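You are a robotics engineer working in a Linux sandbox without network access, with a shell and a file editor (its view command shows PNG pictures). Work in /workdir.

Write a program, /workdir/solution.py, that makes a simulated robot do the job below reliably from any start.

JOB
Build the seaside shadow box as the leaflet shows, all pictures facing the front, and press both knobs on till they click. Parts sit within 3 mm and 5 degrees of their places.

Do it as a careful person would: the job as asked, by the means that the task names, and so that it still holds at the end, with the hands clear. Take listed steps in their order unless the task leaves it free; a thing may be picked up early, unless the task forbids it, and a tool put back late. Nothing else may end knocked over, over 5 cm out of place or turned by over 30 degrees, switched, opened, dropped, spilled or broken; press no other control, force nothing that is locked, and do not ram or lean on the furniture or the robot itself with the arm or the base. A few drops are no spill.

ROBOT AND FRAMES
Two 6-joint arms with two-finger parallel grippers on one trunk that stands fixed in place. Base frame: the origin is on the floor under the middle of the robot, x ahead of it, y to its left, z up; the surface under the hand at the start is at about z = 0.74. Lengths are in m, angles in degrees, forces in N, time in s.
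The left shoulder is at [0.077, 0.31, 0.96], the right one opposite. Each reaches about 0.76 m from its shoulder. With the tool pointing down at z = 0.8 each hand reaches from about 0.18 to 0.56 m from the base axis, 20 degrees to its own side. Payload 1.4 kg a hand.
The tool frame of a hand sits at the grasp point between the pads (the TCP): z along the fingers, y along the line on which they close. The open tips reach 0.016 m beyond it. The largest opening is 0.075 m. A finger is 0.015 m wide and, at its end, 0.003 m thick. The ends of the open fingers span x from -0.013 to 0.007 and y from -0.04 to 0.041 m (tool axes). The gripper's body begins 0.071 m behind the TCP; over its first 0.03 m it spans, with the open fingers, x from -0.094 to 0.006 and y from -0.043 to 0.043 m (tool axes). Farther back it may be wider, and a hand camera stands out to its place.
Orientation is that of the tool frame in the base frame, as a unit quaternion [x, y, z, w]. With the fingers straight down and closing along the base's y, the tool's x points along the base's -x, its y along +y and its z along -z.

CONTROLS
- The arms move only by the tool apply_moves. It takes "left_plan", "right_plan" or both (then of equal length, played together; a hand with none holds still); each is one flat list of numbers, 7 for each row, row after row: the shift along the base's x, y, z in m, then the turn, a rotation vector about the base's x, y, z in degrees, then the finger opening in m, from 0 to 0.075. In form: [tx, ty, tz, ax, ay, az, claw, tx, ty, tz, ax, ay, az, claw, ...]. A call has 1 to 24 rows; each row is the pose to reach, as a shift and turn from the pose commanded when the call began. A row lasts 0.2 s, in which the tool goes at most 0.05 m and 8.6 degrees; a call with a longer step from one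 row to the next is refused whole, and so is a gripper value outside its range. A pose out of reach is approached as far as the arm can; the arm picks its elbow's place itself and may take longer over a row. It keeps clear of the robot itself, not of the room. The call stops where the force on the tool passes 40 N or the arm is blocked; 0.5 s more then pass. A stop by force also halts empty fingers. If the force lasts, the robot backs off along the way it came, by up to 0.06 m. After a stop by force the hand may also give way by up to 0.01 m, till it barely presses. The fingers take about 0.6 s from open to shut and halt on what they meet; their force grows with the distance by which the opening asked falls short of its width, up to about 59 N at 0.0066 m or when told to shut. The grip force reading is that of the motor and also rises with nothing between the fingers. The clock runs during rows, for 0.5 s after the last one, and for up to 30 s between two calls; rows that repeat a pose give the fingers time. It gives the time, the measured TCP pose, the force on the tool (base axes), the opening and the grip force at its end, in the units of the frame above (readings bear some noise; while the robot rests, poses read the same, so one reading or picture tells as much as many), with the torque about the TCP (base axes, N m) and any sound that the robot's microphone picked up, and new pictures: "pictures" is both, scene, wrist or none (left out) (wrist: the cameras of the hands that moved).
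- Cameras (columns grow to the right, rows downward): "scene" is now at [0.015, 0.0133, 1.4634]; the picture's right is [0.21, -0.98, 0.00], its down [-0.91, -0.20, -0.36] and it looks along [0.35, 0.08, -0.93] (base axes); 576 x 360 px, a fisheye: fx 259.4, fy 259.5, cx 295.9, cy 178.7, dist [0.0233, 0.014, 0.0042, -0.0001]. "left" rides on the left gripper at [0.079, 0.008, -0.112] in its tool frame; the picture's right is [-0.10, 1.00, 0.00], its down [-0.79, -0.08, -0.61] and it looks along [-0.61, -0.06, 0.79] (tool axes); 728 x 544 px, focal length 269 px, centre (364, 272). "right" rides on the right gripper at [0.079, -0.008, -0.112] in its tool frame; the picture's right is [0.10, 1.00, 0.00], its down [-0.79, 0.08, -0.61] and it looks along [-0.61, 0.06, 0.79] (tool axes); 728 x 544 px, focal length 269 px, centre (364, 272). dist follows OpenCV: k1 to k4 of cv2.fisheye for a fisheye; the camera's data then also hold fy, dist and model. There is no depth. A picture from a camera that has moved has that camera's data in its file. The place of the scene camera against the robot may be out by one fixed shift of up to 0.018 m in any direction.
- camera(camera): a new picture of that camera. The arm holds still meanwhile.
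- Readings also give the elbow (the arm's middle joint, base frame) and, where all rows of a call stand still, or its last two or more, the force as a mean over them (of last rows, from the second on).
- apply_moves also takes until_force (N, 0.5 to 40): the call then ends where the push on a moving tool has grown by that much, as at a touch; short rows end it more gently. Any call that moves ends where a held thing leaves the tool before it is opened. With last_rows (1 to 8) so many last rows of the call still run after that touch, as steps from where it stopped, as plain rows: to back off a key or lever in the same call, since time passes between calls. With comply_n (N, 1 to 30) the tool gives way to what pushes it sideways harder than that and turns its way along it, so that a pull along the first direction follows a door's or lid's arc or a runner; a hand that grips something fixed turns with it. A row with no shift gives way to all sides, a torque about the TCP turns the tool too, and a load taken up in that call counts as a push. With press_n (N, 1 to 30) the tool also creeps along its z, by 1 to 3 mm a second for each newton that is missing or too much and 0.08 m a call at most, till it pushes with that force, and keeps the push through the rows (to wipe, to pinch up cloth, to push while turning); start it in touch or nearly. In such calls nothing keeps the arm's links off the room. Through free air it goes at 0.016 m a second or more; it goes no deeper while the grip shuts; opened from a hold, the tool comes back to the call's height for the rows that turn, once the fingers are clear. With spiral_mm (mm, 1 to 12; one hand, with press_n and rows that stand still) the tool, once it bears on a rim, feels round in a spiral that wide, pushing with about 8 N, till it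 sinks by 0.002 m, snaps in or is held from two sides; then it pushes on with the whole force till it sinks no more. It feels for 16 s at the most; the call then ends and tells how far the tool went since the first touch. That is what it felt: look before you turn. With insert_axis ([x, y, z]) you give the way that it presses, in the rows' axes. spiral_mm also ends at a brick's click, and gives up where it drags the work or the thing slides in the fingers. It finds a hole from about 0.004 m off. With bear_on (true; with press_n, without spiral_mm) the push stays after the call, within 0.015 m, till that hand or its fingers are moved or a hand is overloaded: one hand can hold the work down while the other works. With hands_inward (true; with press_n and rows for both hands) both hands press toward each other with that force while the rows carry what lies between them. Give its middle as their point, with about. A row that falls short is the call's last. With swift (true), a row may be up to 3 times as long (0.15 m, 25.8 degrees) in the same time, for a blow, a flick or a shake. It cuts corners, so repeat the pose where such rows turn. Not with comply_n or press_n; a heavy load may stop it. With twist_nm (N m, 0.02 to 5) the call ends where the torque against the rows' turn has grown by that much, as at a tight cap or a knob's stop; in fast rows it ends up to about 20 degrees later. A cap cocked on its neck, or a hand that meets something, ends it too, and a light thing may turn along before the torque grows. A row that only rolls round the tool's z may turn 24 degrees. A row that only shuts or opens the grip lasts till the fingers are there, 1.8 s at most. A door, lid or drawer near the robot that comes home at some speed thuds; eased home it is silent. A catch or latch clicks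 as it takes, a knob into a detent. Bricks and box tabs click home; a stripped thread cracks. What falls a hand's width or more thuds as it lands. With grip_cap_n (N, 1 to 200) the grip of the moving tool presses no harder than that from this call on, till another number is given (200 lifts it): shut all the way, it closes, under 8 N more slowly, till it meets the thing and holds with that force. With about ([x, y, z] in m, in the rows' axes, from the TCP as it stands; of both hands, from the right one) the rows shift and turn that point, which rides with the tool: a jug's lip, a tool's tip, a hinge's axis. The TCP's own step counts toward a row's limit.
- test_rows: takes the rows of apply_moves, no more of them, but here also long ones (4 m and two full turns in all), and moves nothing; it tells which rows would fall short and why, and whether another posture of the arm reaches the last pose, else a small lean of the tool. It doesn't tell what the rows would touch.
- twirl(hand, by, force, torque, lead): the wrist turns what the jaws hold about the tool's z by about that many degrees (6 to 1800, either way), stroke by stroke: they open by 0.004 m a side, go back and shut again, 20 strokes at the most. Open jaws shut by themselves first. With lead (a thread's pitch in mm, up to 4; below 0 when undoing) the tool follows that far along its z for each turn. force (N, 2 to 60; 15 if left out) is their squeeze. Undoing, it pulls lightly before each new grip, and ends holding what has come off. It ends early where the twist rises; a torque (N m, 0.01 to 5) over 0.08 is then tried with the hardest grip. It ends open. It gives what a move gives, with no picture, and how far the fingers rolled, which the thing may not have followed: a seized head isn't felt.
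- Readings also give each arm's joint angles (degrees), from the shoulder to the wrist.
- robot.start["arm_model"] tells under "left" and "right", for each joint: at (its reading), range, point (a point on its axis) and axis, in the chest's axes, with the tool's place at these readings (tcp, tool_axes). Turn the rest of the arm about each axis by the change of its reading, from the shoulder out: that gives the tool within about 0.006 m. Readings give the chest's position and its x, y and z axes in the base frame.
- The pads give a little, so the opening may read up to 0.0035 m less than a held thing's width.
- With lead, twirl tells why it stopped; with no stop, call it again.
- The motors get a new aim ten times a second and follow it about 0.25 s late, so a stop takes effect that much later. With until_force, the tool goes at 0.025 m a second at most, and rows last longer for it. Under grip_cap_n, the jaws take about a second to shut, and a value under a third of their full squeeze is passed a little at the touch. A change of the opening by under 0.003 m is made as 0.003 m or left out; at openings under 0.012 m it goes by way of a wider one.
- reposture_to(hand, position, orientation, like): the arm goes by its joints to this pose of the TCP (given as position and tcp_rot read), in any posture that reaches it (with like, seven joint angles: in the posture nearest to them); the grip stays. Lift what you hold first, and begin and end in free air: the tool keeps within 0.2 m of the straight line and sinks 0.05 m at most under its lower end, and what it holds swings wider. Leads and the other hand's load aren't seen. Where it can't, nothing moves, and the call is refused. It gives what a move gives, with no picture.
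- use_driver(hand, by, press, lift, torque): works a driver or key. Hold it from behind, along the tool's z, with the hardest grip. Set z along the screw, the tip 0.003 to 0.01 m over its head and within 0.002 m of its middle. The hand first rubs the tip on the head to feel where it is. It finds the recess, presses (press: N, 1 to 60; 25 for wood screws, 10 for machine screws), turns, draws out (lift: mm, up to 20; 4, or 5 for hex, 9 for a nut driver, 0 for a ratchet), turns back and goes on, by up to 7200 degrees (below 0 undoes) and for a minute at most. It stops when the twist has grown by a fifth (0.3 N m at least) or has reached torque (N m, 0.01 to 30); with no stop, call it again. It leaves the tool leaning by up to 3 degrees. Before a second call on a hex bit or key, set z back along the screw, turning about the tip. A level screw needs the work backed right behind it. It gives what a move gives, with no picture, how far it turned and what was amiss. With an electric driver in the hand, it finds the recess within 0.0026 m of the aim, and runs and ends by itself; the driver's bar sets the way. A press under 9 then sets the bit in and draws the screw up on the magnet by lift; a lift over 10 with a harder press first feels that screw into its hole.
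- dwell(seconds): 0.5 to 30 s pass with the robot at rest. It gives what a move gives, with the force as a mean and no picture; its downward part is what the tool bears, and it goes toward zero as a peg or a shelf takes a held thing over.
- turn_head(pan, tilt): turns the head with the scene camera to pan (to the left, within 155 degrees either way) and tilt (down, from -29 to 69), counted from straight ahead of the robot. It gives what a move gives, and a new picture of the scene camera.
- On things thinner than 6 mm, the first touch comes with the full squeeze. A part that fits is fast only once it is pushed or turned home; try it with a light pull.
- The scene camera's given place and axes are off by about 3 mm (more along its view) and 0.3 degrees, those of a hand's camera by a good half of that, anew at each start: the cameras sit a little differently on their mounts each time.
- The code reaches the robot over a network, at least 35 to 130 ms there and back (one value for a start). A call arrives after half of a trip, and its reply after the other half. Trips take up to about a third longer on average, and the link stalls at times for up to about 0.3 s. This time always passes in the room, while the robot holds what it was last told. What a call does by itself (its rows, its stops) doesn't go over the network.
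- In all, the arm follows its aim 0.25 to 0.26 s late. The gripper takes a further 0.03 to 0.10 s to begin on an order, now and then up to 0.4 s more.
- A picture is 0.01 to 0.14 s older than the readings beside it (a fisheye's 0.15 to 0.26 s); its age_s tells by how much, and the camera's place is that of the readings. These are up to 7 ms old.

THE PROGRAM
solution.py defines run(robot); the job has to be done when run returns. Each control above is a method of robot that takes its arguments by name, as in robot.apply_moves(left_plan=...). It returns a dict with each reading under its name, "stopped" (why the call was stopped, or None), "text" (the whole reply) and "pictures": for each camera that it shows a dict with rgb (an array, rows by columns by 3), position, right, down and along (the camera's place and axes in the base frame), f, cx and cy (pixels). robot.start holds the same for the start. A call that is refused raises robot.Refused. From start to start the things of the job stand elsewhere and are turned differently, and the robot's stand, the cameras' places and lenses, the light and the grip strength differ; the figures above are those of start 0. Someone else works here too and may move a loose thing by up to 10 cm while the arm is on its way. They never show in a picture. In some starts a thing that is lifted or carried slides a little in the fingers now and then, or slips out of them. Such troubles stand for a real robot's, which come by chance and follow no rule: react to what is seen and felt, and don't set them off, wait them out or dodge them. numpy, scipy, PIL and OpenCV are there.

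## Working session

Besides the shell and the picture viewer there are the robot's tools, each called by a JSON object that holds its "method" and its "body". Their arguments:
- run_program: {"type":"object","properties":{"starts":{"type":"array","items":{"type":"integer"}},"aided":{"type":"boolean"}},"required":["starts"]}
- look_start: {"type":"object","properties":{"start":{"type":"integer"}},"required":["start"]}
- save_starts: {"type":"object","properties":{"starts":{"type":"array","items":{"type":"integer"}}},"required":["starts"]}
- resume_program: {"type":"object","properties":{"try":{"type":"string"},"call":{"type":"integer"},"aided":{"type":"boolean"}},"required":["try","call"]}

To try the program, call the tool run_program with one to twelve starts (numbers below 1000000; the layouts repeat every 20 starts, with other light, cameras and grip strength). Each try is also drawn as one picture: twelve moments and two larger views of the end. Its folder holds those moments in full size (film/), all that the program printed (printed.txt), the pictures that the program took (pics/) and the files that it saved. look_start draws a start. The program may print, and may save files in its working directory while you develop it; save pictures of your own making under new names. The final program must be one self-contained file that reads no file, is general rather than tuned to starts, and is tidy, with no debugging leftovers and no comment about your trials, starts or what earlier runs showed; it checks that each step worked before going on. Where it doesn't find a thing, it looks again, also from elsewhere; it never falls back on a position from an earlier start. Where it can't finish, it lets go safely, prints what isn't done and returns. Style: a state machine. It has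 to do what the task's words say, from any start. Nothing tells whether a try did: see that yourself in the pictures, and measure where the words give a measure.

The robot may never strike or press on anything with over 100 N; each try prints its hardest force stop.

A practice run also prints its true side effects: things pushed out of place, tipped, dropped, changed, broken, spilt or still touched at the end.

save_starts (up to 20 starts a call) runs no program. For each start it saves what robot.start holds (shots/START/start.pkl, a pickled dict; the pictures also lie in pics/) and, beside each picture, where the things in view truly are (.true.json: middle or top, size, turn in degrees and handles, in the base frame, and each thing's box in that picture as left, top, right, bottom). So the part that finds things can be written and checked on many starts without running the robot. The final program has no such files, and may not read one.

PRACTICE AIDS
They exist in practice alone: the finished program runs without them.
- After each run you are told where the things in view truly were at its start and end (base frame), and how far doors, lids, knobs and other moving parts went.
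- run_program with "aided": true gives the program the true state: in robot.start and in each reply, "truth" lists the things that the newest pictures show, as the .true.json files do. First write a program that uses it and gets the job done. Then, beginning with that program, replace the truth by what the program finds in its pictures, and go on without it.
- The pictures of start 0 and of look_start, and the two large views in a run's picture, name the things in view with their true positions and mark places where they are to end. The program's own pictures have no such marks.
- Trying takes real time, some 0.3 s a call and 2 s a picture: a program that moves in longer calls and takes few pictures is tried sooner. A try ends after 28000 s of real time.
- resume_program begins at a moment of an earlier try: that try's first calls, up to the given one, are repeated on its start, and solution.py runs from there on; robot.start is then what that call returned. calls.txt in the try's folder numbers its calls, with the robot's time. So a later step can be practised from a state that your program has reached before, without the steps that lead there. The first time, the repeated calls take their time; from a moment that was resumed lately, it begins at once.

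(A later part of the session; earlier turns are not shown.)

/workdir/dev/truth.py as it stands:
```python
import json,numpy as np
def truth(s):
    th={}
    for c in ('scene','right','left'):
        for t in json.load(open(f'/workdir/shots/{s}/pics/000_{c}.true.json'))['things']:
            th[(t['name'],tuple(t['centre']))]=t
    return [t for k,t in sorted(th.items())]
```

```bash
cd /workdir && ls /tmp/*.py 2>/dev/null; grep -n "def poke" -A32 solution.py | cut -c1-200 | head -60; cat runs/020_start6/log.txt | cut -c1-220 | tail -30; cat dev/load.py
```

```text
/tmp/kt.py
/tmp/res.py
/tmp/sol_013.py
/tmp/t.py
 601    5   jaws 29.7 (-1.1 0.7 0.7)(-0.4 0.2 0.0) F(2.2 1.8 1.8) T(-0.01 0.07 0.02)
 602    6 open {'name': 'shadow box frame', 'centre': [0.407, -0.083, 0.8], 'size': [0.176, 0.124, 0.12], 'yaw': 1.0, 'tilt': 0, 'foot_top_z': [0.74, 0.859]}
 602    6 open {'name': 'top frame', 'centre': [0.406, -0.082, 0.858], 'size': [0.176, 0.124, 0.028], 'yaw': -179.0, 'tilt': 0, 'foot_top_z': [0.844, 0.872]}
 602    6 open {'name': 'corner knob', 'centre': [0.328, -0.139, 0.859], 'size': [0.018, 0.018, 0.017], 'yaw': -54.0, 'tilt': 0, 'foot_top_z': [0.851, 0.868]}
 602    6 open {'name': 'corner knob', 'centre': [0.486, -0.026, 0.86], 'size': [0.018, 0.018, 0.017], 'yaw': 143.0, 'tilt': 0, 'foot_top_z': [0.852, 0.869]}
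 603    8   glide (-1.6 -3.1 4.3)(-0.5 0.2 0.1) w29.7 F(0.7 0.4 -1.1) T(0.01 -0.03 0.03)
 604   11   seek box True (0.408 -0.080 0.740) 1 err(1 3 -1) y0.1 t0/0
 604   12   look#2R box  500:0.54:0.66/500:0.53:0.66/500:0.53:0.65 d1.3 (0.3 0.1 0.5)(0.0 -0.0 -0.0) err(1 3 0) y0.1 t0/0 BAD:pier 111:0.38,lighthouse 55:0.30,big wheel 28:0.36,pane 398:0.20
 604   12     spot back knob 134:0.76 d1.6 (0.0 0.3 -1.0)(0.0 -0.3 0.0) err(1 2 -2) y-21.9 t0/0 => (0.0 0.3 0.0)(0.0 -0.3 0.0)
 605   15 risen {'name': 'shadow box frame', 'centre': [0.407, -0.083, 0.8], 'size': [0.176, 0.124, 0.12], 'yaw': 1.0, 'tilt': 0, 'foot_top_z': [0.74, 0.859]}
 605   15 risen {'name': 'top frame', 'centre': [0.406, -0.082, 0.858], 'size': [0.176, 0.124, 0.028], 'yaw': -179.0, 'tilt': 0, 'foot_top_z': [0.844, 0.872]}
 605   15 risen {'name': 'corner knob', 'centre': [0.328, -0.139, 0.859], 'size': [0.018, 0.018, 0.017], 'yaw': -54.0, 'tilt': 0, 'foot_top_z': [0.851, 0.868]}
 605   15 risen {'name': 'corner knob', 'centre': [0.486, -0.026, 0.86], 'size': [0.018, 0.018, 0.017], 'yaw': 143.0, 'tilt': 0, 'foot_top_z': [0.852, 0.869]}
 606   16   jaws 0.0 (-0.9 -0.7 -0.1)(-0.1 0.1 -0.1) F(0.1 0.2 -0.9) T(0.03 -0.03 0.01)
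 609   20   settle 3 (-2.1 -4.5 -1.5)(-0.6 0.2 0.0) -> (0.2 -0.7 0.3)(0.3 -0.3 -0.2)
 610   21   look#4R box  500:0.59:0.65 d0.7 (0.3 0.3 -0.5)(0.0 -0.0 0.0) err(1 3 0) y0.1 t0/0 BAD:pier 155:0.35,lighthouse 52:0.35,big wheel 145:0.18,sky 22:0.07,pane 398:0.22
 610   21     spot back knob 111:0.74 d0.6 (0.1 0.0 -0.6)(-0.5 -0.0 0.0) err(1 2 -2) y-21.9 t1/0 => (0.2 0.3 -0.4)(-0.5 -0.3 0.0)
 611   23   settle 1 (1.0 -1.5 -1.8)(0.4 -0.2 -0.2) -> (-0.7 -0.0 -0.1)(0.4 0.0 -0.2)
 612   26    push (3,) (0.2 0.3 -0.4)(-0.5 -0.3 0.0) F(-0.2 -0.1 5.9) T(-0.03 0.05 0.00)
 613   29    push (8,) (0.2 0.3 -0.4)(-0.5 -0.3 0.0) F(1.6 1.1 11.8) T(-0.06 0.08 -0.01)
 614   32    TEXT ['heard: snap']
 614   32    push (13,) (0.2 0.3 -0.4)(-0.5 -0.3 0.0) F(-1.1 -1.1 14.7) T(-0.06 0.07 -0.02)
 615   36    push (1,) (0.2 0.3 -0.4)(-0.5 -0.3 0.0) F(-3.5 -2.8 1.7) T(0.01 -0.02 -0.02)
 616   38    relax (0.2 0.3 -0.4)(-0.5 -0.3 0.0) F(0.5 0.9 2.8) T(-0.02 0.03 0.05)
 617   39   glide (-0.5 -2.4 2.7)(-0.5 0.1 0.1) w0.0 F(-0.9 -0.4 -0.5) T(0.00 -0.02 0.02)
 618   40 poked {'name': 'shadow box frame', 'centre': [0.407, -0.083, 0.8], 'size': [0.176, 0.124, 0.12], 'yaw': 1.0, 'tilt': 0, 'foot_top_z': [0.74, 0.859]}
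 618   40 poked {'name': 'top frame', 'centre': [0.406, -0.082, 0.858], 'size': [0.176, 0.124, 0.028], 'yaw': -179.0, 'tilt': 0, 'foot_top_z': [0.844, 0.872]}
 618   40 poked {'name': 'corner knob', 'centre': [0.328, -0.139, 0.859], 'size': [0.018, 0.018, 0.017], 'yaw': -54.0, 'tilt': 0, 'foot_top_z': [0.851, 0.868]}
 618   40 poked {'name': 'corner knob', 'centre': [0.486, -0.026, 0.859], 'size': [0.018, 0.018, 0.017], 'yaw': 143.0, 'tilt': 0, 'foot_top_z': [0.851, 0.868]}
 618   40 END todo ['back knob']
import sys,pickle,time,glob,os
sys.path.insert(0,'/workdir');sys.path.insert(0,'/workdir/dev')
for f in sorted(glob.glob('/workdir/src/*.py')): exec(compile(open(f).read(),f,'exec'))
from mont import mont,zoom
from truth import truth
np.set_printoptions(precision=2,suppress=True,linewidth=200)
def overlay(P,cam,items,s=1):
    lens=P.lens.scaled(s);col,own,near=render(items,cam,lens,2)
    im=cv2.resize(P.rgb,(lens.width,lens.height),interpolation=cv2.INTER_CUBIC)
    e=cv2.Canny(col,30,60)>0;im[e]=(im[e]*0.35+np.array([0,255,0])*0.65).astype(np.uint8);return im
def shot(s): return pickle.load(open(f'/workdir/shots/{s}/start.pkl','rb'))
```

```bash
cd /workdir && cat src/20_render.py; cat dev/fin.py dev/lk.py
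```

```text
# ---------------------------------------------------------------------------
# Meshes and a small renderer
# ---------------------------------------------------------------------------
class Mesh:
    """Convex, flat-coloured faces, and the boxes that bound them. Sizes are given in mm and kept in m."""

    def __init__(self):
        self.faces, self.colours, self.normals, self.shades, self.solids = [], [], [], [], []

    def fill(self, corners):
        low, high = np.min(corners, 0) * MM, np.max(corners, 0) * MM
        self.solids.append((shift(*(low + high) / 2), (high - low) / 2))
        return self

    def face(self, corners, colour, outward, shade=None):
        corners = np.array(corners, float) * MM
        normal = np.cross(corners - corners.mean(0), np.roll(corners, -1, 0) - corners.mean(0)).sum(0)
        size = np.linalg.norm(normal)
        if size > 1e-12:
            self.faces.append(corners)
            self.normals.append(normal / size * (1 if normal @ outward >= 0 else -1))
            self.colours.append(colour)
            self.shades.append(np.nan if shade is None else shade)
        return self

    def loft(self, first, second, colour, ends=(True, True)):
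        """The convex solid between two rings of corners. An end may have a colour of its own."""
        first, second = np.array(first, float), np.array(second, float)
        middle = (first.mean(0) + second.mean(0)) / 2
        for k in range(len(first)):
            quad = np.array([first[k - 1], first[k], second[k], second[k - 1]])
            self.face(quad, colour, quad.mean(0) - middle)
        for ring, end in zip((first, second), ends):
            if end:
                self.face(ring, colour if end is True else end, ring.mean(0) - middle)
        return self.fill(np.vstack([first, second]))

    def block(self, xs, ys, zs, colour, top=True):
        ring = [(xs[0], ys[0]), (xs[1], ys[0]), (xs[1], ys[1]), (xs[0], ys[1])]
        return self.loft([(x, y, zs[0]) for x, y in ring], [(x, y, zs[1]) for x, y in ring], colour, (True, top))

    def drum(self, x, y, zs, radii, colour, top=True):
        rings = [[(x + u, y + v, z) for u, v in disc(0, 0, r)] for z, r in zip(zs, radii)]
        return self.loft(*rings, colour, (False, top))

    def add(self, other, T=np.eye(4)):
        self.faces += [apply(T, face) for face in other.faces]
        self.normals += [T[:3, :3] @ normal for normal in other.normals]
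        self.colours += other.colours
        self.shades += other.shades
        self.solids += [(T @ middle, half) for middle, half in other.solids]
        return self

    def skin(self, spacing=0.016):
        """Points on the outsides of the bounding boxes."""
        points = []
        for middle, half in self.solids:
            grid = np.stack(np.meshgrid(*(np.linspace(-h, h, 2 + int(2 * h / spacing)) for h in half)), -1)
            points.append(apply(middle, grid[(np.abs(grid) > half - 1e-9).sum(-1) >= 2]))
        return np.vstack(points)

    def packed(self):
        if getattr(self, "count", None) != len(self.faces):
            self.count = len(self.faces)
            self.corners = np.vstack(self.faces)
            self.starts = np.cumsum([0] + [len(face) for face in self.faces])
            self.table = np.array(self.normals), np.array(self.colours, float), np.array(self.shades)
        return self


def disc(x, y, radius, count=16):
    angles = np.arange(count) * 2 * np.pi / count
    return np.c_[x + radius * np.cos(angles), y + radius * np.sin(angles)]


class Lens:
    """A pinhole camera's focal length, centre and picture size, in pixels."""

    def __init__(self, f, cx, cy, width, height):
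        self.f, self.cx, self.cy, self.width, self.height = f, cx, cy, width, height

    def project(self, points):
        points = np.atleast_2d(points)
        return points[:, :2] / np.maximum(points[:, 2:], 1e-3) * self.f + (self.cx, self.cy)

    def rays(self, pixels):
        pixels = np.atleast_2d(pixels)
        return np.c_[(pixels - (self.cx, self.cy)) / self.f, np.ones(len(pixels))]

    def scaled(self, factor):
        return Lens(self.f * factor, (self.cx + 0.5) * factor - 0.5, (self.cy + 0.5) * factor - 0.5,
                    int(self.width * factor), int(self.height * factor))

    def cropped(self, x0, y0, x1, y1):
        return Lens(self.f, self.cx - x0, self.cy - y0, x1 - x0, y1 - y0)


def clip_near(corners, near=0.012):
    kept = []
    for a, b in zip(corners, np.roll(corners, -1, 0)):
        if a[2] >= near:
            kept.append(a)
        if (a[2] >= near) != (b[2] >= near):
            kept.append(a + (b - a) * (near - a[2]) / (b[2] - a[2]))
    return np.array(kept)


def render(items, camera, lens, fine=2):
    """Draws (mesh, pose) items from a camera pose, fine times oversampled.

    Gives the colour picture, and for each of its pixels the nearest item within it
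    (-1 for the table) and that item's inverse depth.
    """
    big = lens.scaled(fine)
    nearness = np.zeros((big.height, big.width), np.float32)
    index = np.zeros(nearness.shape, np.int32)
    xs = ((np.arange(big.width) - big.cx) / big.f).astype(np.float32)
    ys = ((np.arange(big.height) - big.cy) / big.f).astype(np.float32)
    palette, owners = [np.array([TABLE_COLOUR], float)], [-1]
    to_camera = inverse(camera)
    for number, (mesh, T) in enumerate(items):
        normals, colours, shades = mesh.packed().table
        upward = np.clip(normals @ T[2, :3], 0, 1)
        palette.append(colours * np.where(np.isnan(shades), 0.66 + 0.34 * upward, shades)[:, None])
        local = to_camera @ T
        points = apply(local, mesh.corners)
        normals = normals @ local[:3, :3].T
        firsts = mesh.starts[:-1]
        offsets = (normals * points[firsts]).sum(1)
        pixels = big.project(points)
        low, high = np.minimum.reduceat(pixels, firsts), np.maximum.reduceat(pixels, firsts)
        closest = np.minimum.reduceat(points[:, 2], firsts)
        inside = (high >= 0).all(1) & (low < (big.width, big.height)).all(1)
        ahead = np.maximum.reduceat(points[:, 2], firsts) > 0.012
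        for k in np.flatnonzero((offsets < -1e-6) & ahead & (inside | (closest < 0.012))):
            span = slice(mesh.starts[k], mesh.starts[k + 1])
            outline = pixels[span] if closest[k] >= 0.012 else big.project(clip_near(points[span]))
            x0, y0 = np.maximum(np.ceil(outline.min(0)), 0).astype(int)
            x1, y1 = np.minimum(np.floor(outline.max(0)) + 1, (big.width, big.height)).astype(int)
            if x1 <= x0 or y1 <= y0:
                continue
            following = np.concatenate([outline[1:], outline[:1]])
            rise = following[:, 1] - outline[:, 1]
            along = (np.arange(y0, y1)[:, None] - outline[:, 1]) / np.where(rise == 0, 1e-12, rise)
            crossing = outline[:, 0] + along * (following[:, 0] - outline[:, 0])
            met = (along >= 0) & (along <= 1)
            left = np.where(met, crossing, 1e9).min(1).astype(np.float32)[:, None]
            right = np.where(met, crossing, -1e9).max(1).astype(np.float32)[:, None]
            columns = np.arange(x0, x1, dtype=np.float32)
            a, b, c = (normals[k] / offsets[k]).astype(np.float32)
            here = (a * xs[x0:x1] + c) + (b * ys[y0:y1])[:, None]
            window = nearness[y0:y1, x0:x1]
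            wins = (columns >= left) & (columns <= right) & (here > window)
            np.copyto(window, here, where=wins)
            np.copyto(index[y0:y1, x0:x1], len(owners) + k, where=wins)
        owners += [number] * len(offsets)
    size = (lens.width, lens.height)
    colour = cv2.resize(np.take(np.vstack(palette).astype(np.uint8), index, 0), size, interpolation=cv2.INTER_AREA)
    middle = slice(fine // 2, None, fine)
    return colour, np.take(np.array(owners, np.int16), index[middle, middle]), nearness[middle, middle]


"""final truth of each part against its seat (aided runs)"""
import sys
src=open('/workdir/dev/lk.py').read().split("if __name__")[0]
exec(src);exec(_d[_d.index('TNAME ='):_d.index('def vs_truth')])
for run in sys.argv[1:]:
    job,S=open_run(run);print('==',run)
    last={}
    for s in S['looks']:
        T={}
        for t in s['truth'] or []: T.setdefault(t['name'],[]).append(t)
        if 'shadow box frame' not in T: continue
        unsnap(job,s);b=T['shadow box frame'][0];B=job.kit.box.pose()
        yaw=heading(B)+wrap(b['yaw']-heading(B),180);Bt=shift(*b['centre'][:2],TABLE_Z)@turn('z',yaw)
        for p in job.kit.parts:
            if p not in job.todo and TNAME.get(p.name,p.name) in T:
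                k=p.mesh.packed().corners;c=apply(p.seat,(k.min(0)+k.max(0))/2)
                e=min(((apply(inverse(Bt),t['centre'])-c)*1000 for t in T[TNAME.get(p.name,p.name)]),key=np.linalg.norm)
                t=min(T[TNAME.get(p.name,p.name)],key=lambda t:np.linalg.norm(apply(inverse(Bt),t['centre'])-c))
                if np.linalg.norm(e)<30: last.setdefault(p.name,[]).append(np.r_[e,t['tilt']])
    for n,v in last.items(): v=np.array(v);print('%-17s'%n,v[-1].round(1),'mean',v.mean(0).round(1),'max tilt',v[:,3].max())
print(t)
"""usage: lk.py RUN LOOK[,LOOK..] [crop x0,y0,x1,y1] : picture beside overlay after refit"""
exec(open('/workdir/dev/load.py').read())
import json
from PIL import Image
_d=open('/workdir/dev/dbg.py').read()
exec(_d[_d.index('def f3'):_d.index('TNAME')]);exec(_d[_d.index('def unsnap'):_d.index('def wrap_method')])
class R0:
    def __init__(s,start): s.start=start
def open_run(run):
    d=glob.glob(f'/workdir/runs/*{run}')[-1];S=pickle.load(open(d+'/snaps.pkl','rb'))
    st=dict(S['start']);st['pictures']={c:dict(json.load(open(f'{d}/pics/000_{c}.json')),rgb=np.zeros((544,728,3),np.uint8)) for c in('left','right')}
    S['files']=sorted((f for f in glob.glob(d+'/pics/*.png') if '/000_' not in f),key=lambda f:int(os.path.basename(f).split('_')[0]))
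    assert len(S['files'])==len(S['looks']),(len(S['files']),len(S['looks']))
    return Job(R0(st)),S
def get_view(job,S,n):
    s=S['looks'][n];unsnap(job,s);side,c=list(s['shot'].items())[0]
    fs=[S['files'][n]]
    c=dict(c,rgb=np.array(Image.open(fs[0]).convert('RGB')))
    N={t.name:t for t in job.belief.things};N[None]=None;main=[(x[0],[N[n] for n in x[1:]]) for x in s['steps']]
    if side=='scene': return View(job.belief,overhead_picture(c)[0],job.head),main
    return View(job.belief,hand_picture(c),job.arms[side].camera,job.screens),main
if __name__=='__main__':
    job,S=open_run(sys.argv[1]);rows=[]
    box=[int(x) for x in sys.argv[3].split(',')] if len(sys.argv)>3 else [200,130,530,420]
    for n in map(int,sys.argv[2].split(',')):
        v,main=get_view(job,S,n);m=[getattr(job,f)(v,*a) for f,a in main];print(n,[vars(x) if isinstance(x,Match) else x for x in m])
        k=min(3,760/(box[2]-box[0]));o=overlay(v.picture,v.camera.pose(),[t.item() for t in job.kit.things()]+v.screens(),k)
        raw=cv2.resize(v.picture.rgb,o.shape[1::-1],interpolation=cv2.INTER_CUBIC);sl=np.s_[int(box[1]*k):int(box[3]*k),int(box[0]*k):int(box[2]*k)]
        rows.append(np.hstack([raw[sl],o[sl]]))
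    Image.fromarray(np.vstack(rows)).save('/workdir/v/a.png')
```

```bash
cd /workdir && cat /tmp/kt.py; cat runs/018_start1/log.txt | cut -c1-200 | sed -n 1,110p
```

```text
def knobtest(self):
    f = self.fitting; arm, part = f.arm, f.part
    def show(tag):
        self.snap(arm)
        T = {t["name"]: t for t in TRUTH["now"]}
        for t in TRUTH["now"]:
            if t["name"] in ("corner knob", "top frame", "shadow box frame"): log(tag, t)
    show("held")
    arm.jaws(0.03); show("open")
    self.belief.put(part, f.base, shift(z=0.001) @ f.seat, sigmas((0.5, 0.5, 1.5), (1.5, 1, 0.7)))
    here = arm.pose(); arm.rise(0.025, pace=0.006); self.check(f, [arm]); show("risen")
    arm.jaws(0.0)
    goal = lambda z: pose(apply(part.pose(), (0, 0, part.height + z)), here[:3, :3]) @ shift(*-PINCH)
    arm.settle(goal(0.004), PINCH, sigmas(1.0, 1.5)); self.check(f, [arm]); arm.settle(goal(0.003), PINCH, sigmas(1.0, 1.5))
    for n in (3, 8, 13, 18, 22, 26):
        arm.push(goal(0), PINCH, n)
        if arm.clicks != self.clicks: break
    arm.push(goal(0), PINCH, 1); arm.relax(); arm.rise(0.012, pace=0.006); show("poked")
    if arm.clicks != self.clicks: return None
    arm.jaws(0.034)
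    grip = lambda: pose(apply(part.pose(), (0, 0, 0.0065)), here[:3, :3]) @ shift(*-PINCH)
    self.check(f, [arm]); arm.glide([grip()], pace=0.005); arm.settle(grip(), PINCH, sigmas((1, 0.7, 1), 1.5)); arm.jaws(0.0)
    start = arm.pose()
    for n in (-1.5, -2.5, -3.5):
        arm.push(start, PINCH, n); log("pull", n, f3(arm.pose()[:3, 3] - start[:3, 3])); show("pulled")
    arm.relax()
    for n in (2, 8, 13, 18, 22, 26):
        arm.push(start, PINCH, n); log("push", n, f3(arm.pose()[:3, 3] - start[:3, 3]))
        if arm.clicks != self.clicks: break
    arm.push(start, PINCH, 1); arm.relax(); arm.jaws(0.03); arm.rise(0.03); show("end")
Job.knobtest = knobtest
   0    0 STATE survey surf 
   1    2   reach left (0.186 0.480 0.990) (-0.7 -1.7 -1.3)(0.1 0.1 0.2) q (-55 -2 104 78 90 -1) off (0.0 0.0 0.0 0.0 0.0 0.0) w75.0
   3    5   reach right (0.186 -0.480 0.990) (-0.7 0.5 -0.7)(0.3 0.2 -0.1) q (-55 -2 104 78 90 0) off (0.0 0.0 0.0 0.0 0.0 0.0) w75.0
   4    8   seek cutout board True (0.492 0.188 0.740) -91 
   4    9   seek panel board True (0.489 -0.429 0.740) -83 err(6 10 -1) y0.3 t0/0
   4   10   seek box True (0.530 -0.125 0.740) -23 err(3 15 -1) y0.3 t0/0
   4   11   seek leaflet True (0.686 -0.225 0.740) -85 
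   4   11   seek top frame True (0.412 -0.377 0.759) -28 err(2 15 4) y0.7 t5/6
   4   11   seek front knob True (0.417 -0.543 0.747) 0 err(6 10 -1) y83.0 t0/0
   4   11   seek back knob True (0.467 -0.529 0.747) 0 err(8 9 -1) y70.0 t0/0
   4   11 STATE calibrate surf 
   5   14   reach right (0.449 -0.417 0.957) (1.3 -1.4 1.3)(-0.3 0.2 0.1) q (-17 35 64 75 90 4) off (0.0 0.0 0.0 0.0 0.0 0.0) w75.0
   6   17   look#1R panel board  500:1.00:0.96 d12.9 (14.4 3.5 6.8)(3.7 -0.1 -3.5) err(5 8 -0) y0.3 t0/0 
   6   17   fingers True (-0.2 -0.4 2.9)(0.2 -0.1 -0.0)
   8   20   reach right (0.477 -0.124 0.958) (1.6 2.0 1.8)(0.4 -0.3 -0.2) q (17 26 79 60 89 84) off (0.4 0.1 0.4 2.8 0.9 -3.1) w75.0
   9   21   look#2R box  500:0.93:0.93 d3.6 (-0.2 2.0 0.1)(0.5 0.2 0.1) err(3 8 -1) y0.3 t0/0 
   9   21   fingers True (-0.3 -0.4 3.0)(0.3 -0.1 -0.1)
  11   24   reach right (0.186 -0.480 0.990) (-1.6 0.0 0.7)(-0.1 -0.1 0.2) q (-59 -2 104 75 89 -1) off (0.5 0.1 0.3 2.9 1.2 -3.0) w75.0
  13   27   reach left (0.450 0.193 0.957) (2.3 1.9 0.6)(0.4 0.0 -0.1) q (15 34 65 75 90 6) off (0.0 0.0 0.0 0.0 0.0 0.0) w75.0
  14   29   look#3L cutout board  500:1.00:0.97 d13.3 (4.1 1.7 -2.3)(-0.0 1.3 -0.2) err(1 7 -1) y0.6 t0/0 
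  14   29   fingers True (0.4 -0.4 -2.5)(0.2 -0.0 -0.1)
  16   33   reach left (0.537 -0.112 0.977) (0.4 0.4 0.9)(-0.1 0.0 -0.2) q (47 45 61 26 96 -86) off (-0.3 -0.3 0.0 -0.2 -1.1 0.0) w75.0
  17   34   look#4L box  500:0.81:0.85 d5.3 (-0.4 -6.8 6.0)(-1.1 -0.3 0.1) err(3 6 -1) y0.3 t0/0 BAD:pane 155:0.31
  17   34   fingers True (0.3 -0.2 -2.7)(0.3 -0.1 -0.1)
  17   35 STATE drag surf box (0.530 -0.134) -23 -> (0.460 -0.060) -15
  20   41   reach left (0.186 0.480 0.990) (-1.0 -1.5 -0.9)(-0.1 0.2 -0.1) q (-54 -3 105 78 91 1) off (-0.5 0.0 0.1 0.0 -1.1 -0.6) w75.0
  22   45   reach right (0.436 -0.152 0.878) (2.0 -0.5 1.6)(-0.3 -0.4 0.2) q (25 35 81 61 89 -38) off (0.4 0.1 0.4 2.9 1.2 -3.1) w34.0
  23   46   look#5R box  500:0.94:0.95 d3.5 (-0.8 0.1 -0.3)(0.1 0.1 0.0) err(3 6 -1) y0.3 t0/0 
  23   46   settle 0 (1.8 -0.4 0.9)(-0.1 -0.4 0.3) -> (1.8 -0.4 0.9)(-0.1 -0.4 0.3)
  24   48   glide (0.6 0.6 -0.6)(-0.4 -0.1 -0.0) w34.0 F(-0.5 -0.9 1.9) T(-0.08 0.00 0.00)
  25   48   look#6R box  500:0.96:0.80 d1.5 (-0.5 -0.5 -0.1)(0.0 0.0 -0.1) err(3 6 -1) y0.3 t0/0 
  26   49   settle 1 (0.0 0.3 -2.8)(-0.3 -0.2 -0.0) -> (-0.0 0.7 -0.7)(-0.3 -0.4 0.1)
  27   51   jaws 15.8 (0.3 -0.1 -0.1)(-0.1 -0.1 0.0) F(-1.1 -0.2 0.8) T(0.01 -0.20 -0.01)
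  29   61   glide (3.0 8.6 -3.0)(2.0 -0.2 1.1) w15.8 F(3.9 0.5 0.8) T(0.08 0.03 -0.12)
  30   63   glide (2.7 7.6 -3.0)(1.9 -0.2 0.9) w15.8 F(4.2 1.2 0.8) T(0.01 0.06 -0.08)
  31   65    relax  F(-0.8 -0.7 -0.9) T(-0.02 0.10 -0.05)
  32   66   jaws 33.8 (-0.2 -0.4 -0.1)(0.1 0.1 0.1) F(-0.5 -0.9 -0.8) T(0.01 -0.02 -0.01)
  33   67   glide (1.9 -0.2 2.1)(-0.2 -0.3 0.1) w33.8 F(0.0 -1.1 -1.1) T(0.03 -0.04 0.00)
  34   68   look#7R box  500:0.95:0.97 d9.9 (1.2 -0.8 1.0)(0.1 0.1 -0.6) err(2 5 -1) y0.3 t0/0 
  34   68 STATE pick surf x0 lean-30 yaw180
  36   74   reach left (0.389 0.251 0.802) (1.0 1.0 0.0)(0.5 -0.0 -0.0) q (2 26 116 39 61 -89) off (-0.5 -0.0 0.1 0.1 -1.0 -0.6) w22.2
  37   76   look#8L cutout board  500:0.83:0.91 d4.5 (1.3 -2.8 -3.7)(-0.7 0.3 -0.5) err(1 6 -1) y0.5 t0/0 
  37   76   settle 0 (2.3 1.0 -2.4)(0.0 0.4 -0.5) -> (2.3 1.0 -2.4)(0.0 0.4 -0.5)
  38   77   glide (-0.4 1.9 0.4)(0.4 0.1 -0.2) w22.2 F(-0.5 0.5 0.5) T(-0.04 0.00 -0.03)
  39   78   look#9L cutout board  500:0.74:0.86 d1.3 (0.6 -0.7 -0.6)(-0.1 0.1 -0.0) err(1 6 -1) y0.5 t0/0 
  40   79   settle 1 (0.9 2.8 -2.4)(0.4 0.2 -0.2) -> (0.3 -0.4 -0.1)(-0.1 0.1 0.1)
  41   80   jaws 3.4 (0.1 0.8 0.1)(-0.2 -0.0 -0.0) F(-0.6 0.4 0.7) T(-0.02 0.00 -0.02)
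  42   83   glide (-0.0 0.9 1.2)(0.2 -0.0 0.1) w3.4 F(0.4 0.3 -1.6) T(-0.07 -0.02 -0.02)
  42   83 STATE carry surf 
  42   83   reach left (0.447 -0.096 0.901) NO WAY
  44   91   reach right (0.186 -0.480 0.990) (-0.4 1.0 -1.0)(0.0 0.2 -0.2) q (-59 -3 104 75 89 -1) off (0.3 -0.0 0.2 3.1 1.3 -3.1) w33.8
  46  100   reach left (0.447 -0.096 0.901) (0.6 0.5 5.5)(-0.3 -0.7 0.2) q (49 55 44 56 107 30) off (-0.7 0.2 0.0 -0.5 -1.3 -0.6) w3.4
  47  101   look#10L box  500:0.77:0.91 d4.9 (0.9 -3.3 3.4)(-0.7 0.0 0.1) err(2 5 -1) y0.2 t0/0 
  49  109   reach right (0.443 -0.218 0.829) (1.2 1.2 -1.1)(0.6 -0.2 -0.0) q (-2 33 101 36 59 9) off (0.3 -0.0 0.2 3.1 1.3 -3.1) w33.8
  50  110   look#11R box  500:0.96:0.95 d4.2 (-1.4 -0.2 -0.1)(-0.0 -0.1 0.1) err(2 4 -1) y0.2 t0/0 
  50  111     spot surf 500:0.77 d11.3 (0.1 -0.5 -0.2)(-0.8 0.1 -0.4) err(2 5 -0) y-0.6 t1/2 => (-2.2 0.6 112.0)(0.2 0.8 -0.8)
  50  111 STATE insert surf in hand (-0.3 -0.1 0.3)(0.9 0.2 -0.0) eyes 2
  51  112   settle 1 (2.2 -0.6 5.6)(-0.2 -0.8 0.8) -> (-0.1 -0.0 2.4)(0.2 0.0 0.7)
  52  116   glide (0.3 1.1 -3.5)(0.3 -0.2 0.3) w3.4 F(0.0 0.0 1.2) T(0.04 0.03 -0.04)
  53  117   settle 1 (0.4 1.3 -4.5)(0.3 -0.2 0.3) -> (-0.7 1.4 -2.3)(0.2 -0.1 0.1)
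  54  118   look#12R box  500:0.94:0.94 d0.5 (0.0 -0.1 0.1)(-0.0 0.0 0.0) err(2 4 -1) y0.2 t0/0 
  54  118     spot surf 500:0.77 d1.6 (0.3 0.7 -0.1)(0.4 -0.0 0.3) err(2 4 -1) y0.4 t0/1 => (1.0 -0.6 15.8)(0.2 0.0 0.2)
  55  119   look#13L box  500:0.77:0.85 d2.2 (-0.0 -0.4 0.2)(0.0 0.2 0.1) err(2 4 -1) y0.2 t0/0 
  55  119     spot surf 248:0.85 d0.7 (-0.0 0.2 0.1)(0.6 0.1 0.3) err(2 4 -1) y0.4 t1/1 => (0.7 -0.6 15.8)(0.6 -0.1 0.2)
  59  124   settle 4 (-0.7 0.6 -3.2)(-0.6 0.1 -0.2) -> (0.5 -0.3 1.8)(-0.9 -0.4 -0.1)
  60  125    down (1.9 -0.7 9.7)(0.6 -0.1 0.2) F(-1.5 1.6 1.0) T(-0.04 0.03 -0.01)
  61  130    push (2, 0.6) (-2.8 0.3 0.7)(0.1 0.7 0.1) F(-0.9 1.2 0.3) T(-0.03 -0.04 -0.03)
  62  132    down (-1.0 0.9 0.2)(0.2 0.3 -0.1) F(-3.6 4.8 3.4) T(-0.03 -0.08 0.05)
  63  134    push (3, 0.0) (-2.0 0.2 -0.3)(0.2 0.4 -0.2) F(-0.6 -0.1 5.2) T(-0.06 -0.15 -0.01)
  64  135    relax (-1.2 -0.1 0.7)(0.1 0.2 -0.2) F(0.9 -0.6 2.5) T(-0.05 -0.04 0.01)
  64  135   lowered (0, 0) h0.7
  65  136   look#14R box  500:0.92:0.90 d1.7 (-0.9 -0.0 -0.0)(0.0 0.0 -0.3) err(2 3 -1) y-0.1 t0/0 
  65  136     spot surf 500:0.92 d1.4 (0.3 -0.1 -0.4)(-0.5 -0.0 -0.1) err(2 4 -1) y0.0 t0/0 => (0.2 -0.1 0.3)(-0.3 0.1 0.1)
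  66  138   look#15L box  500:0.63:0.80 d2.3 (-0.2 0.1 0.3)(-0.1 0.1 0.1) err(2 4 -1) y-0.0 t0/0 
  66  138     spot surf 208:0.70 d0.8 (-0.1 0.0 -0.0)(0.1 0.0 0.1) err(2 4 -1) y0.1 t0/0 => (-0.2 -0.3 0.6)(-0.1 0.1 0.1)
  66  138 STATE release surf 
  67  139   jaws 12.4 (0.0 0.8 0.7)(-0.2 0.0 0.0) F(1.4 -1.9 0.1) T(0.02 0.02 0.01)
  68  142   glide (0.1 -0.5 3.2)(-0.0 -0.4 0.2) w12.4 F(-1.5 1.8 -0.8) T(-0.04 -0.01 0.00)
  68  142 STATE inspect surf 
  69  143   look#16R box  500:0.96:0.95 d1.8 (0.1 -0.1 0.0)(0.0 0.0 -0.1) err(2 5 -1) y-0.1 t0/0 
  69  143     spot surf 500:0.98 d1.9 (0.3 -0.1 0.1)(-0.5 0.1 0.4) err(2 4 -1) y0.3 t0/0 => (0.2 -0.1 0.4)(-0.5 0.1 0.4)
  70  145   look#17L box  500:0.83:0.90 d2.8 (-0.3 0.0 0.3)(-0.1 0.1 -0.1) err(2 5 -0) y-0.0 t0/0 
  70  145     spot surf 308:0.88 d0.9 (0.1 -0.0 0.0)(0.2 -0.1 -0.1) err(3 4 -1) y0.2 t0/0 => (0.3 -0.2 0.3)(-0.2 0.0 0.2)
  70  145 STATE pick beach huts x0 lean-15 yaw180
  72  149   reach left (0.386 0.099 0.824) (-0.3 1.2 -0.8)(0.2 -0.5 -0.1) q (33 30 101 41 79 -57) off (-0.7 0.6 -0.2 -0.4 -1.1 -0.9) w22.3
  73  150   look#18L cutout board  500:0.97:0.92 d3.3 (-0.1 -0.8 -1.3)(-0.2 0.0 -0.1) err(1 5 -1) y0.5 t0/0 
  73  150   settle 0 (0.3 2.0 -2.0)(0.1 -0.4 -0.2) -> (0.3 2.0 -2.0)(0.1 -0.4 -0.2)
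  74  152   glide (0.7 0.8 -0.3)(-0.2 -0.1 -0.0) w22.3 F(-0.5 -1.0 1.2) T(0.08 -0.01 0.00)
  75  153   look#19L cutout board  500:0.97:0.90 d1.8 (0.1 -0.5 -0.2)(-0.1 0.1 0.0) err(1 5 -1) y0.5 t0/0 
  76  154   settle 1 (1.6 1.9 -2.6)(-0.2 0.2 0.2) -> (1.1 -0.0 0.4)(-0.3 0.1 -0.1)
  77  155   jaws 3.3 (-0.4 0.8 1.0)(-0.3 -0.2 0.2) F(0.4 -0.4 1.1) T(0.03 0.03 0.03)
  78  158   glide (-0.3 -1.1 0.1)(-0.1 -0.0 -0.0) w3.3 F(-2.2 1.1 -0.2) T(-0.04 -0.08 0.01)
  78  158 STATE carry beach huts 
  80  168   reach left (0.420 -0.069 0.877) (-0.1 0.0 4.9)(-0.2 -0.4 -0.1) q (47 62 35 71 99 30) off (-0.7 0.6 -0.2 -0.5 -1.1 -1.0) w3.3
  81  169   look#20L box  500:0.95:0.95 d2.9 (-0.6 -0.8 1.2)(-0.3 0.2 -0.2) err(2 5 -0) y-0.0 t0/0 
  81  170   reach right (0.444 -0.219 0.830) (0.0 0.0 0.0)(0.0 0.0 0.0) q (-2 33 101 36 59 9) off (0.4 -0.1 0.1 3.2 1.3 -2.9) w33.8
  82  172   look#21R box  500:0.94:0.94 d0.4 (0.1 -0.1 0.0)(0.0 -0.0 -0.0) err(2 5 -0) y-0.1 t0/0 
  82  172     spot beach huts 500:0.95 d9.5 (0.8 -0.6 -0.5)(-1.0 -0.1 -0.3) err(3 4 -0) y-0.1 t0/1 => (0.8 -0.1 81.7)(-0.5 0.1 -0.0)
  82  172 STATE insert beach huts in hand (-1.3 -0.0 -0.5)(1.1 0.1 0.0) eyes 2
  82  172   settle 0 (-0.7 0.2 2.9)(0.5 -0.1 0.0) -> (-0.7 0.2 2.9)(0.5 -0.1 0.0)
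  83  177   glide (-1.1 0.6 -2.6)(0.2 0.0 -0.0) w3.3 F(2.3 -3.4 0.8) T(0.02 0.02 -0.03)
  84  178   settle 1 (-1.1 0.7 -3.6)(0.2 0.0 -0.0) -> (-1.3 -0.6 -0.8)(-0.0 -0.1 -0.2)
  85  179   look#22R box  500:0.96:0.92 d0.3 (0.0 -0.1 0.0)(0.0 -0.0 -0.0) err(2 5 -0) y-0.1 t0/0 
  85  179     spot beach huts 500:0.90 d1.4 (-0.1 0.4 0.4)(0.4 -0.0 0.1) err(2 4 -1) y0.2 t0/1 => (1.2 1.1 14.7)(0.4 0.1 0.3)
  86  180   look#23L box  500:0.92:0.88 d1.3 (-0.4 -0.2 -0.0)(0.0 0.1 -0.0) err(2 5 -0) y-0.1 t0/0 
  86  180     spot beach huts 130:0.69 d0.5 (-0.0 0.1 0.0)(0.2 0.0 0.0) err(2 4 -1) y0.2 t0/1 => (0.9 1.0 14.9)(0.4 0.1 0.3)
  92  187   settle 6 (-0.9 -1.0 -2.3)(-0.4 -0.1 -0.3) -> (-1.4 0.4 -0.5)(0.4 -0.7 0.2)
  93  187    down (0.4 -0.0 6.9)(-0.7 0.2 0.1) F(3.3 -2.6 0.1) T(0.03 0.06 -0.01)
  94  192    push (2, 0.6) (-0.8 -0.1 0.1)(-0.2 0.2 0.2) F(-0.3 0.3 1.0) T(-0.04 0.01 -0.03)
  95  193    down (-0.0 -0.1 -0.1)(-0.2 0.1 -0.1) F(-0.1 1.2 3.9) T(0.01 0.02 0.02)
```

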